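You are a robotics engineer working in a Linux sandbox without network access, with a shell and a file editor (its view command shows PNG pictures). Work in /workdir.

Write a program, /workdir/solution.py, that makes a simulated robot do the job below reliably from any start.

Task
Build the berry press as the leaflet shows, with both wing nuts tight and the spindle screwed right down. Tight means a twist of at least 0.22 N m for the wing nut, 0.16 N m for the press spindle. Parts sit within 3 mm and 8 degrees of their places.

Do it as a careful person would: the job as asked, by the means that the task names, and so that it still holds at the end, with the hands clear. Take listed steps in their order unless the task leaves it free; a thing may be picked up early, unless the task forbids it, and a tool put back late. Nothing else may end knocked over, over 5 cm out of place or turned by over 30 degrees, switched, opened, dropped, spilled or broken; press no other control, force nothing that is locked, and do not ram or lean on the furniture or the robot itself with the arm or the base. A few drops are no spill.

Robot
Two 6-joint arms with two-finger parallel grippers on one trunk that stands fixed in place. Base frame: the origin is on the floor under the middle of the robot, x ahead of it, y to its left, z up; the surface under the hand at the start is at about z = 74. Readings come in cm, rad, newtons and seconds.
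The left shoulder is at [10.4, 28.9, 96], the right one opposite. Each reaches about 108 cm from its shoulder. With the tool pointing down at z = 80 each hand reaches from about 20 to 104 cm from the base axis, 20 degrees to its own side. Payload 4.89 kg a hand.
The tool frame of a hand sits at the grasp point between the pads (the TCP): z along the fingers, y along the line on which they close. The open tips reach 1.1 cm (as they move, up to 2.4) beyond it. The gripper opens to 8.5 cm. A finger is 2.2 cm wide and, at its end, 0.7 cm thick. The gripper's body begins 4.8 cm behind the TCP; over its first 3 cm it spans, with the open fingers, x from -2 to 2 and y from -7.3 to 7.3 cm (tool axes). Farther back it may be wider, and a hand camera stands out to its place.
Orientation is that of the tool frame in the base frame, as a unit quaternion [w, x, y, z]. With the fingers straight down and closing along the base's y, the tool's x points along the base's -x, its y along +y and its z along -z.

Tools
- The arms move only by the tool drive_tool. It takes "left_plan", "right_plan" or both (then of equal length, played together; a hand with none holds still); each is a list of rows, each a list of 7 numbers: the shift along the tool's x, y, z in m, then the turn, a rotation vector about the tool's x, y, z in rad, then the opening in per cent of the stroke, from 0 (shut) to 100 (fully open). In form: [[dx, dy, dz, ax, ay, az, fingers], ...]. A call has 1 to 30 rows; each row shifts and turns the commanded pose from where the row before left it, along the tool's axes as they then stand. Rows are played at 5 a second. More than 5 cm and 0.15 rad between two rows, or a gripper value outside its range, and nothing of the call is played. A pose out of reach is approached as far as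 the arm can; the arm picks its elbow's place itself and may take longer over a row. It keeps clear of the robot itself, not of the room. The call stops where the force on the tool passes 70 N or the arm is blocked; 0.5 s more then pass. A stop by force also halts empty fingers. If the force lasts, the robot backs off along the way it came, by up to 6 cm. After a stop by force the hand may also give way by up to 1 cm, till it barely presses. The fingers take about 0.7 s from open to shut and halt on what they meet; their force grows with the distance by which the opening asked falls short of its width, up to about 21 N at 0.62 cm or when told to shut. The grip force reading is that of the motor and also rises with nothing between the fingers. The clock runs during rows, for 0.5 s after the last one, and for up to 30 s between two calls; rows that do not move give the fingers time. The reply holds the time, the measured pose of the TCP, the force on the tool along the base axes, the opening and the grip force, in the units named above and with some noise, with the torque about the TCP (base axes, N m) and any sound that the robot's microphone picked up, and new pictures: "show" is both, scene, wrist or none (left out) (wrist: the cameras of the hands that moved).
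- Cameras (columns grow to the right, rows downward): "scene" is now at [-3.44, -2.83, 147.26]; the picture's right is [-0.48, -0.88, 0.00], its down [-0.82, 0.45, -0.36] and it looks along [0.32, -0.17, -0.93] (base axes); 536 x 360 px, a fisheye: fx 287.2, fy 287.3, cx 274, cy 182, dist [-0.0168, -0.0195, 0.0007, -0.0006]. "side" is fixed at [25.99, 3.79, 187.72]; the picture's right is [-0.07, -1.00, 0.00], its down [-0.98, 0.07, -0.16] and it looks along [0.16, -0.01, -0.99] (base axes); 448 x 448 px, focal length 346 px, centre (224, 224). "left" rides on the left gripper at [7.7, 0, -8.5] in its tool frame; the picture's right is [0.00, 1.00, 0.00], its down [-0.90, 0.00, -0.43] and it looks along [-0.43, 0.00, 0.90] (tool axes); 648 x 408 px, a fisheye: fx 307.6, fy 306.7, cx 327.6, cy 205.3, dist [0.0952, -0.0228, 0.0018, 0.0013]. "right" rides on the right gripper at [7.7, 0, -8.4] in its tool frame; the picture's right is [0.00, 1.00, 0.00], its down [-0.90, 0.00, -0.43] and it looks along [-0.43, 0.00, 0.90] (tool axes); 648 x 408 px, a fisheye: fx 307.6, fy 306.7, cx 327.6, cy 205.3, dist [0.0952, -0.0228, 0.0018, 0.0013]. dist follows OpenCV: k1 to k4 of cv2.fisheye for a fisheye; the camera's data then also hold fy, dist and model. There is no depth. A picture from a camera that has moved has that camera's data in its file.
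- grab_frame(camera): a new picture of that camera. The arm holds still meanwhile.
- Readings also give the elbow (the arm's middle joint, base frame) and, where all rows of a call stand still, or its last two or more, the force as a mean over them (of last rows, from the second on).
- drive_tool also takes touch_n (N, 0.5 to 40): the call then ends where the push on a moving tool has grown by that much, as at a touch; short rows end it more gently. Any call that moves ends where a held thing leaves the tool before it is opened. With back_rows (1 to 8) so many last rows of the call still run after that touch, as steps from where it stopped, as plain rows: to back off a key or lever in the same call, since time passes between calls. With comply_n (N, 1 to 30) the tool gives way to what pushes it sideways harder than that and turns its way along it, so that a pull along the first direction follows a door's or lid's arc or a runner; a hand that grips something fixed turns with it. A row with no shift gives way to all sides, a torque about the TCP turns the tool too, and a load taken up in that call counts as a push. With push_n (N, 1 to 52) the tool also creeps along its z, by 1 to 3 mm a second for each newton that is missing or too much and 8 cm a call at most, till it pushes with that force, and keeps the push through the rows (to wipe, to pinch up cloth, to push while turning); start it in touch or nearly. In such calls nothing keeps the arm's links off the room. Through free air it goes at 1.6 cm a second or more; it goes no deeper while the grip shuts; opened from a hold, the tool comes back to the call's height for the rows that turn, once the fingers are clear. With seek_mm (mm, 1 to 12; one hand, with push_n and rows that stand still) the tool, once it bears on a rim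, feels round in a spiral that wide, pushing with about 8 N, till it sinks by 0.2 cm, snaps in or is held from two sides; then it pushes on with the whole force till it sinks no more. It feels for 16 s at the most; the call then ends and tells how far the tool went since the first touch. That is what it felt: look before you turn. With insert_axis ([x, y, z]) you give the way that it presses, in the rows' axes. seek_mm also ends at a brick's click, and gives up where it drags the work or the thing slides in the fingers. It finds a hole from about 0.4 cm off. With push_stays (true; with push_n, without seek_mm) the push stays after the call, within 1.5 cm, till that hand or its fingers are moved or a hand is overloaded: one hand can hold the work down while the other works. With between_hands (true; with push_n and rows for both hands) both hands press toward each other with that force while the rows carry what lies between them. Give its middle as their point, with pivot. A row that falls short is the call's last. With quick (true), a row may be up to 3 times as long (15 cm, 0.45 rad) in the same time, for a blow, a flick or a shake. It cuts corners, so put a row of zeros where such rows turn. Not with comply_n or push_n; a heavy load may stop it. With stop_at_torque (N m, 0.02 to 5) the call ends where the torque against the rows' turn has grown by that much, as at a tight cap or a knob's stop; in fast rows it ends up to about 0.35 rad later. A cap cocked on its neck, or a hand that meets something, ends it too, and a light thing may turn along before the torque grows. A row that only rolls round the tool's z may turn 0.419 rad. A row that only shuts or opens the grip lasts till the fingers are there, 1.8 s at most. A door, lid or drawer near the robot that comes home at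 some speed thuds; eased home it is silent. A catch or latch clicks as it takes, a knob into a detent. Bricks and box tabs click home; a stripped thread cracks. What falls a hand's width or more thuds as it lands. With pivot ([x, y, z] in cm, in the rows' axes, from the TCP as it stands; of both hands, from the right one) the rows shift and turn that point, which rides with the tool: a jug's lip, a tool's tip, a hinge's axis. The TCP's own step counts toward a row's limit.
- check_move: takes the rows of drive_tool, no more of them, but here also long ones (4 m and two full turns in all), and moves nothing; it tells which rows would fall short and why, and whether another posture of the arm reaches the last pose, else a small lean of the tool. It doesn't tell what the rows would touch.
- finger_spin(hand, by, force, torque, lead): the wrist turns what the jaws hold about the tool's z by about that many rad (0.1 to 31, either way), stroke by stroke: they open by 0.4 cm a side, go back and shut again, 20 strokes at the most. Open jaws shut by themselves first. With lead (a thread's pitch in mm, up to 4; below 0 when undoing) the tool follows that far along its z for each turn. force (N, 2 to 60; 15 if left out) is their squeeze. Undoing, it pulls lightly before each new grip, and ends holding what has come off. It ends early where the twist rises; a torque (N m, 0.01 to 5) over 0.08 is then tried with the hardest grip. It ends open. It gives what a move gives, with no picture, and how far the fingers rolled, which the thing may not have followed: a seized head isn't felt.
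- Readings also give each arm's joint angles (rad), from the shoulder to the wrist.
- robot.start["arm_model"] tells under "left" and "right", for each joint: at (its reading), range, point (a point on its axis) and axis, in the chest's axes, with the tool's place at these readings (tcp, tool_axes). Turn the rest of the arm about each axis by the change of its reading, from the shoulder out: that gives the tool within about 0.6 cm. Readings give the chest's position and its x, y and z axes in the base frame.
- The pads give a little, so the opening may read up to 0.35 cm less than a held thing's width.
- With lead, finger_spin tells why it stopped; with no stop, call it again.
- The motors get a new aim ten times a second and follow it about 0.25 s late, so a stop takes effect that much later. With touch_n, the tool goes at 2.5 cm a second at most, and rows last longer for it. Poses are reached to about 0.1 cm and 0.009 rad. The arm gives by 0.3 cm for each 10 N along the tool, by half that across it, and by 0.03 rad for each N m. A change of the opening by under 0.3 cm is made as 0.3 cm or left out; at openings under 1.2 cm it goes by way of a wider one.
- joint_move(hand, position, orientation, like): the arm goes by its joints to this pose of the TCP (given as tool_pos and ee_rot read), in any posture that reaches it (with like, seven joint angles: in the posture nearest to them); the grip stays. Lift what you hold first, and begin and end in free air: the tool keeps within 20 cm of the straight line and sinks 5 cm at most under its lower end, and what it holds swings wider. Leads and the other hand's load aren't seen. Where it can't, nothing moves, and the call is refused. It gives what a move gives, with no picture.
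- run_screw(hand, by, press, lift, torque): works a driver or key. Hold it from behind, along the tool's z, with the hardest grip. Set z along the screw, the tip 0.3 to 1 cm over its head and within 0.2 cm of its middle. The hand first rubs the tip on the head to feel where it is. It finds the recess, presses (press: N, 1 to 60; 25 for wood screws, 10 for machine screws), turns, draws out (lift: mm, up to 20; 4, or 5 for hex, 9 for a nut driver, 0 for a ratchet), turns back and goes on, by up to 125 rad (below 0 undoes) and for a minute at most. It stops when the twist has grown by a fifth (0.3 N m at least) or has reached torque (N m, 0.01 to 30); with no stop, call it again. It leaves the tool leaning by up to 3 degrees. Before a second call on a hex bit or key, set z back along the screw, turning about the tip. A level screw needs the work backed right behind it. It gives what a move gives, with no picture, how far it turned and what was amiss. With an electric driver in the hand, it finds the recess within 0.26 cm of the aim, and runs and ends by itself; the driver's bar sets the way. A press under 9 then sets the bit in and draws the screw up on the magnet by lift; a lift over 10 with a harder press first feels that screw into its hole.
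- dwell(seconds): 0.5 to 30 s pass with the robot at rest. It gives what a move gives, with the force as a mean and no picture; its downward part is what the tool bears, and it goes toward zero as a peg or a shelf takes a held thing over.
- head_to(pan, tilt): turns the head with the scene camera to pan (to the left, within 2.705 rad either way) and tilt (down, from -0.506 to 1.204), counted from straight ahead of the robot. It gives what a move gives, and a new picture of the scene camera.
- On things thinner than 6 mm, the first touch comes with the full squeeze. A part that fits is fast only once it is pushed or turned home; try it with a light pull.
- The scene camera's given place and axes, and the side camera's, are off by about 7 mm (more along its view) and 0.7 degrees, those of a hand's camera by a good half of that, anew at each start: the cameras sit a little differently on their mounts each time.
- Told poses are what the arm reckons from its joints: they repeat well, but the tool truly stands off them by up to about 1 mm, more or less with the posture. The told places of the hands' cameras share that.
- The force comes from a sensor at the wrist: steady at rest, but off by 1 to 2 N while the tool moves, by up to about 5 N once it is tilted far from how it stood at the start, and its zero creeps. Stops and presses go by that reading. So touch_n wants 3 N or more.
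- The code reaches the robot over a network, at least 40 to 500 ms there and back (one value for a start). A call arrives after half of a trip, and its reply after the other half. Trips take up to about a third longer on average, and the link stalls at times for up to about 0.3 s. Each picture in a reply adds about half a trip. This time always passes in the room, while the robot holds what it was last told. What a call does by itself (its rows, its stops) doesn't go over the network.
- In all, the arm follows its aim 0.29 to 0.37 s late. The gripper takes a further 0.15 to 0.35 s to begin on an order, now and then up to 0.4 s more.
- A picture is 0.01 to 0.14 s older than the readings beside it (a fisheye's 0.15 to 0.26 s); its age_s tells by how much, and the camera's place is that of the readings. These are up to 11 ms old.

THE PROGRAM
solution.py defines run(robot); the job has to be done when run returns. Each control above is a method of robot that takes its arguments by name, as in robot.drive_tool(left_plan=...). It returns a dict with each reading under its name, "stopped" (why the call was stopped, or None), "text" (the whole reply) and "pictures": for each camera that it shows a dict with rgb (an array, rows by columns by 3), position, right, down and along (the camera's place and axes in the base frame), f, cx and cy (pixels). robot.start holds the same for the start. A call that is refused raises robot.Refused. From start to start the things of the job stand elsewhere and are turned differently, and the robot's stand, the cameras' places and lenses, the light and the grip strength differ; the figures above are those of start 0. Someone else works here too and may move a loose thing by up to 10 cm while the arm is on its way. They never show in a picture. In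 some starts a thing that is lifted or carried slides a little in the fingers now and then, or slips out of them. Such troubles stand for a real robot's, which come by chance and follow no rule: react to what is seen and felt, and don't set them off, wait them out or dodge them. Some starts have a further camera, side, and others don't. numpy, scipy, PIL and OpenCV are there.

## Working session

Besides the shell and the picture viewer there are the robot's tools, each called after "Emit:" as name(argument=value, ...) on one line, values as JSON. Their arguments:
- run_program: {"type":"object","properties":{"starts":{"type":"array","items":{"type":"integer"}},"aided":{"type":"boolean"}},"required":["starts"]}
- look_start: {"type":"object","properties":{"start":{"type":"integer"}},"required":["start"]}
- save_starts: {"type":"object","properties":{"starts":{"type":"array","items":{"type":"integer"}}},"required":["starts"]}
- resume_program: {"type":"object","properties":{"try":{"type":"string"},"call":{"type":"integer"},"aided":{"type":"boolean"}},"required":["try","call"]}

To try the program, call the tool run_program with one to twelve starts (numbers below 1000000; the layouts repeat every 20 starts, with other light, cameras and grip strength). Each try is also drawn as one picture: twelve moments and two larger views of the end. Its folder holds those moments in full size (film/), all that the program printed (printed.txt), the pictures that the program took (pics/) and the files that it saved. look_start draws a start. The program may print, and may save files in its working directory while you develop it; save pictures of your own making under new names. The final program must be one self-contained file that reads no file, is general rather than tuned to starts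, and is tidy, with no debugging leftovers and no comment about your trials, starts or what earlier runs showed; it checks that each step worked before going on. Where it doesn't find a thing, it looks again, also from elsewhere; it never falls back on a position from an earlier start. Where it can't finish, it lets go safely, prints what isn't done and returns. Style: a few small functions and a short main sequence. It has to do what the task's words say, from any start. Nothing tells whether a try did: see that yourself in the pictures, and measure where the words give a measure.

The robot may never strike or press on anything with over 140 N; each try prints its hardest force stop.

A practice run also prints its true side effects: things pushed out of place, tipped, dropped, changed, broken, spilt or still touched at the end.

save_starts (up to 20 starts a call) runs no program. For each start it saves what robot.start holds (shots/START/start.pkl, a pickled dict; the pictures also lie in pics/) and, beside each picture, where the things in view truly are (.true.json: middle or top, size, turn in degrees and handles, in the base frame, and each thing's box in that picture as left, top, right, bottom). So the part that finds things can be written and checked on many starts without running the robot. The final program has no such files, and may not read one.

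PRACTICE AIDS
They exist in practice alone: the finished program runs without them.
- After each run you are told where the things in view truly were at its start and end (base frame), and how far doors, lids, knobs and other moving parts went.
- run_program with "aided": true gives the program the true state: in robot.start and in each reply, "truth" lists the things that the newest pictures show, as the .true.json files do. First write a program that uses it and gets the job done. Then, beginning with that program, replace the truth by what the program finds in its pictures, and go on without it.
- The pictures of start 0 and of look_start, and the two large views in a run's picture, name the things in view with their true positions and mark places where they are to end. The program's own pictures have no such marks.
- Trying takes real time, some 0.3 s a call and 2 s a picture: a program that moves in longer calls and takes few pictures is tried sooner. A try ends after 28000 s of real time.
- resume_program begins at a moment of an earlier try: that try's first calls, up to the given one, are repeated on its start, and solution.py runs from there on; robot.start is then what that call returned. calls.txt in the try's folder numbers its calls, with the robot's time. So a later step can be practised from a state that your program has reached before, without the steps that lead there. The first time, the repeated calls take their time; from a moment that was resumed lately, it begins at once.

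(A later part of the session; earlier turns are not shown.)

View /workdir/dev/block_check.png

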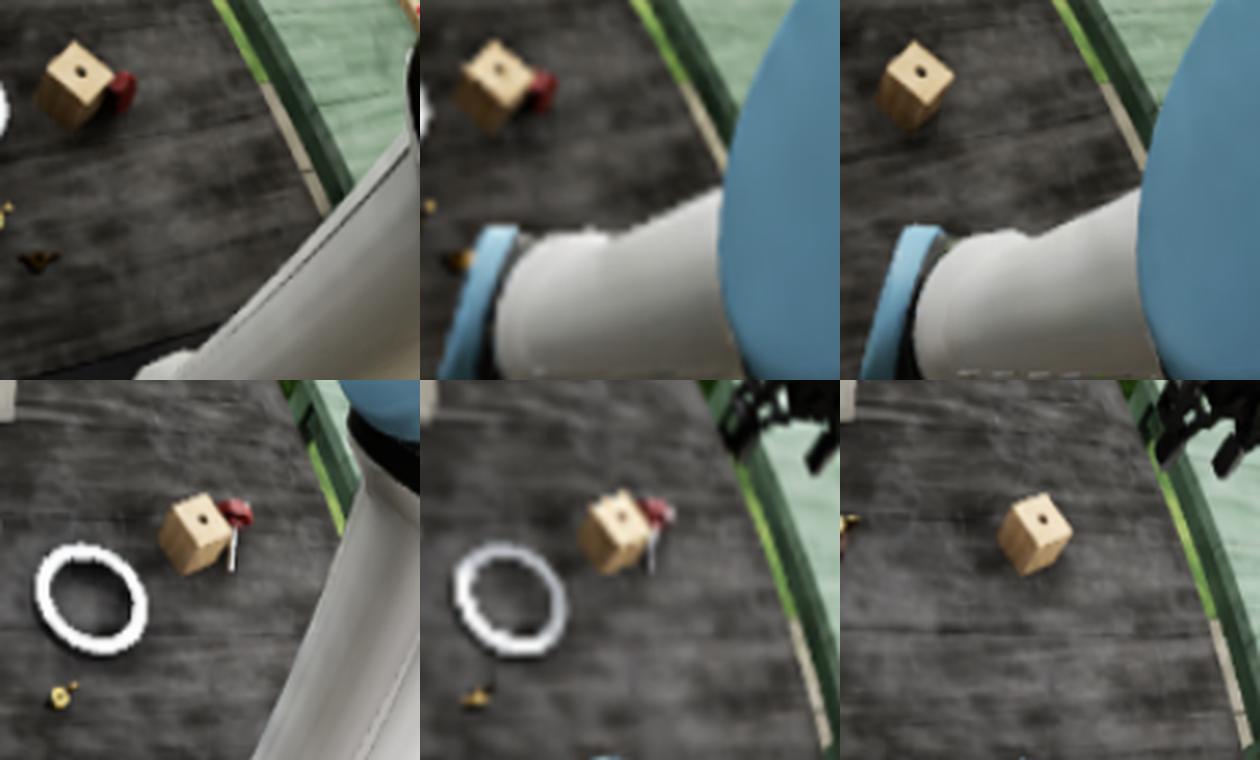

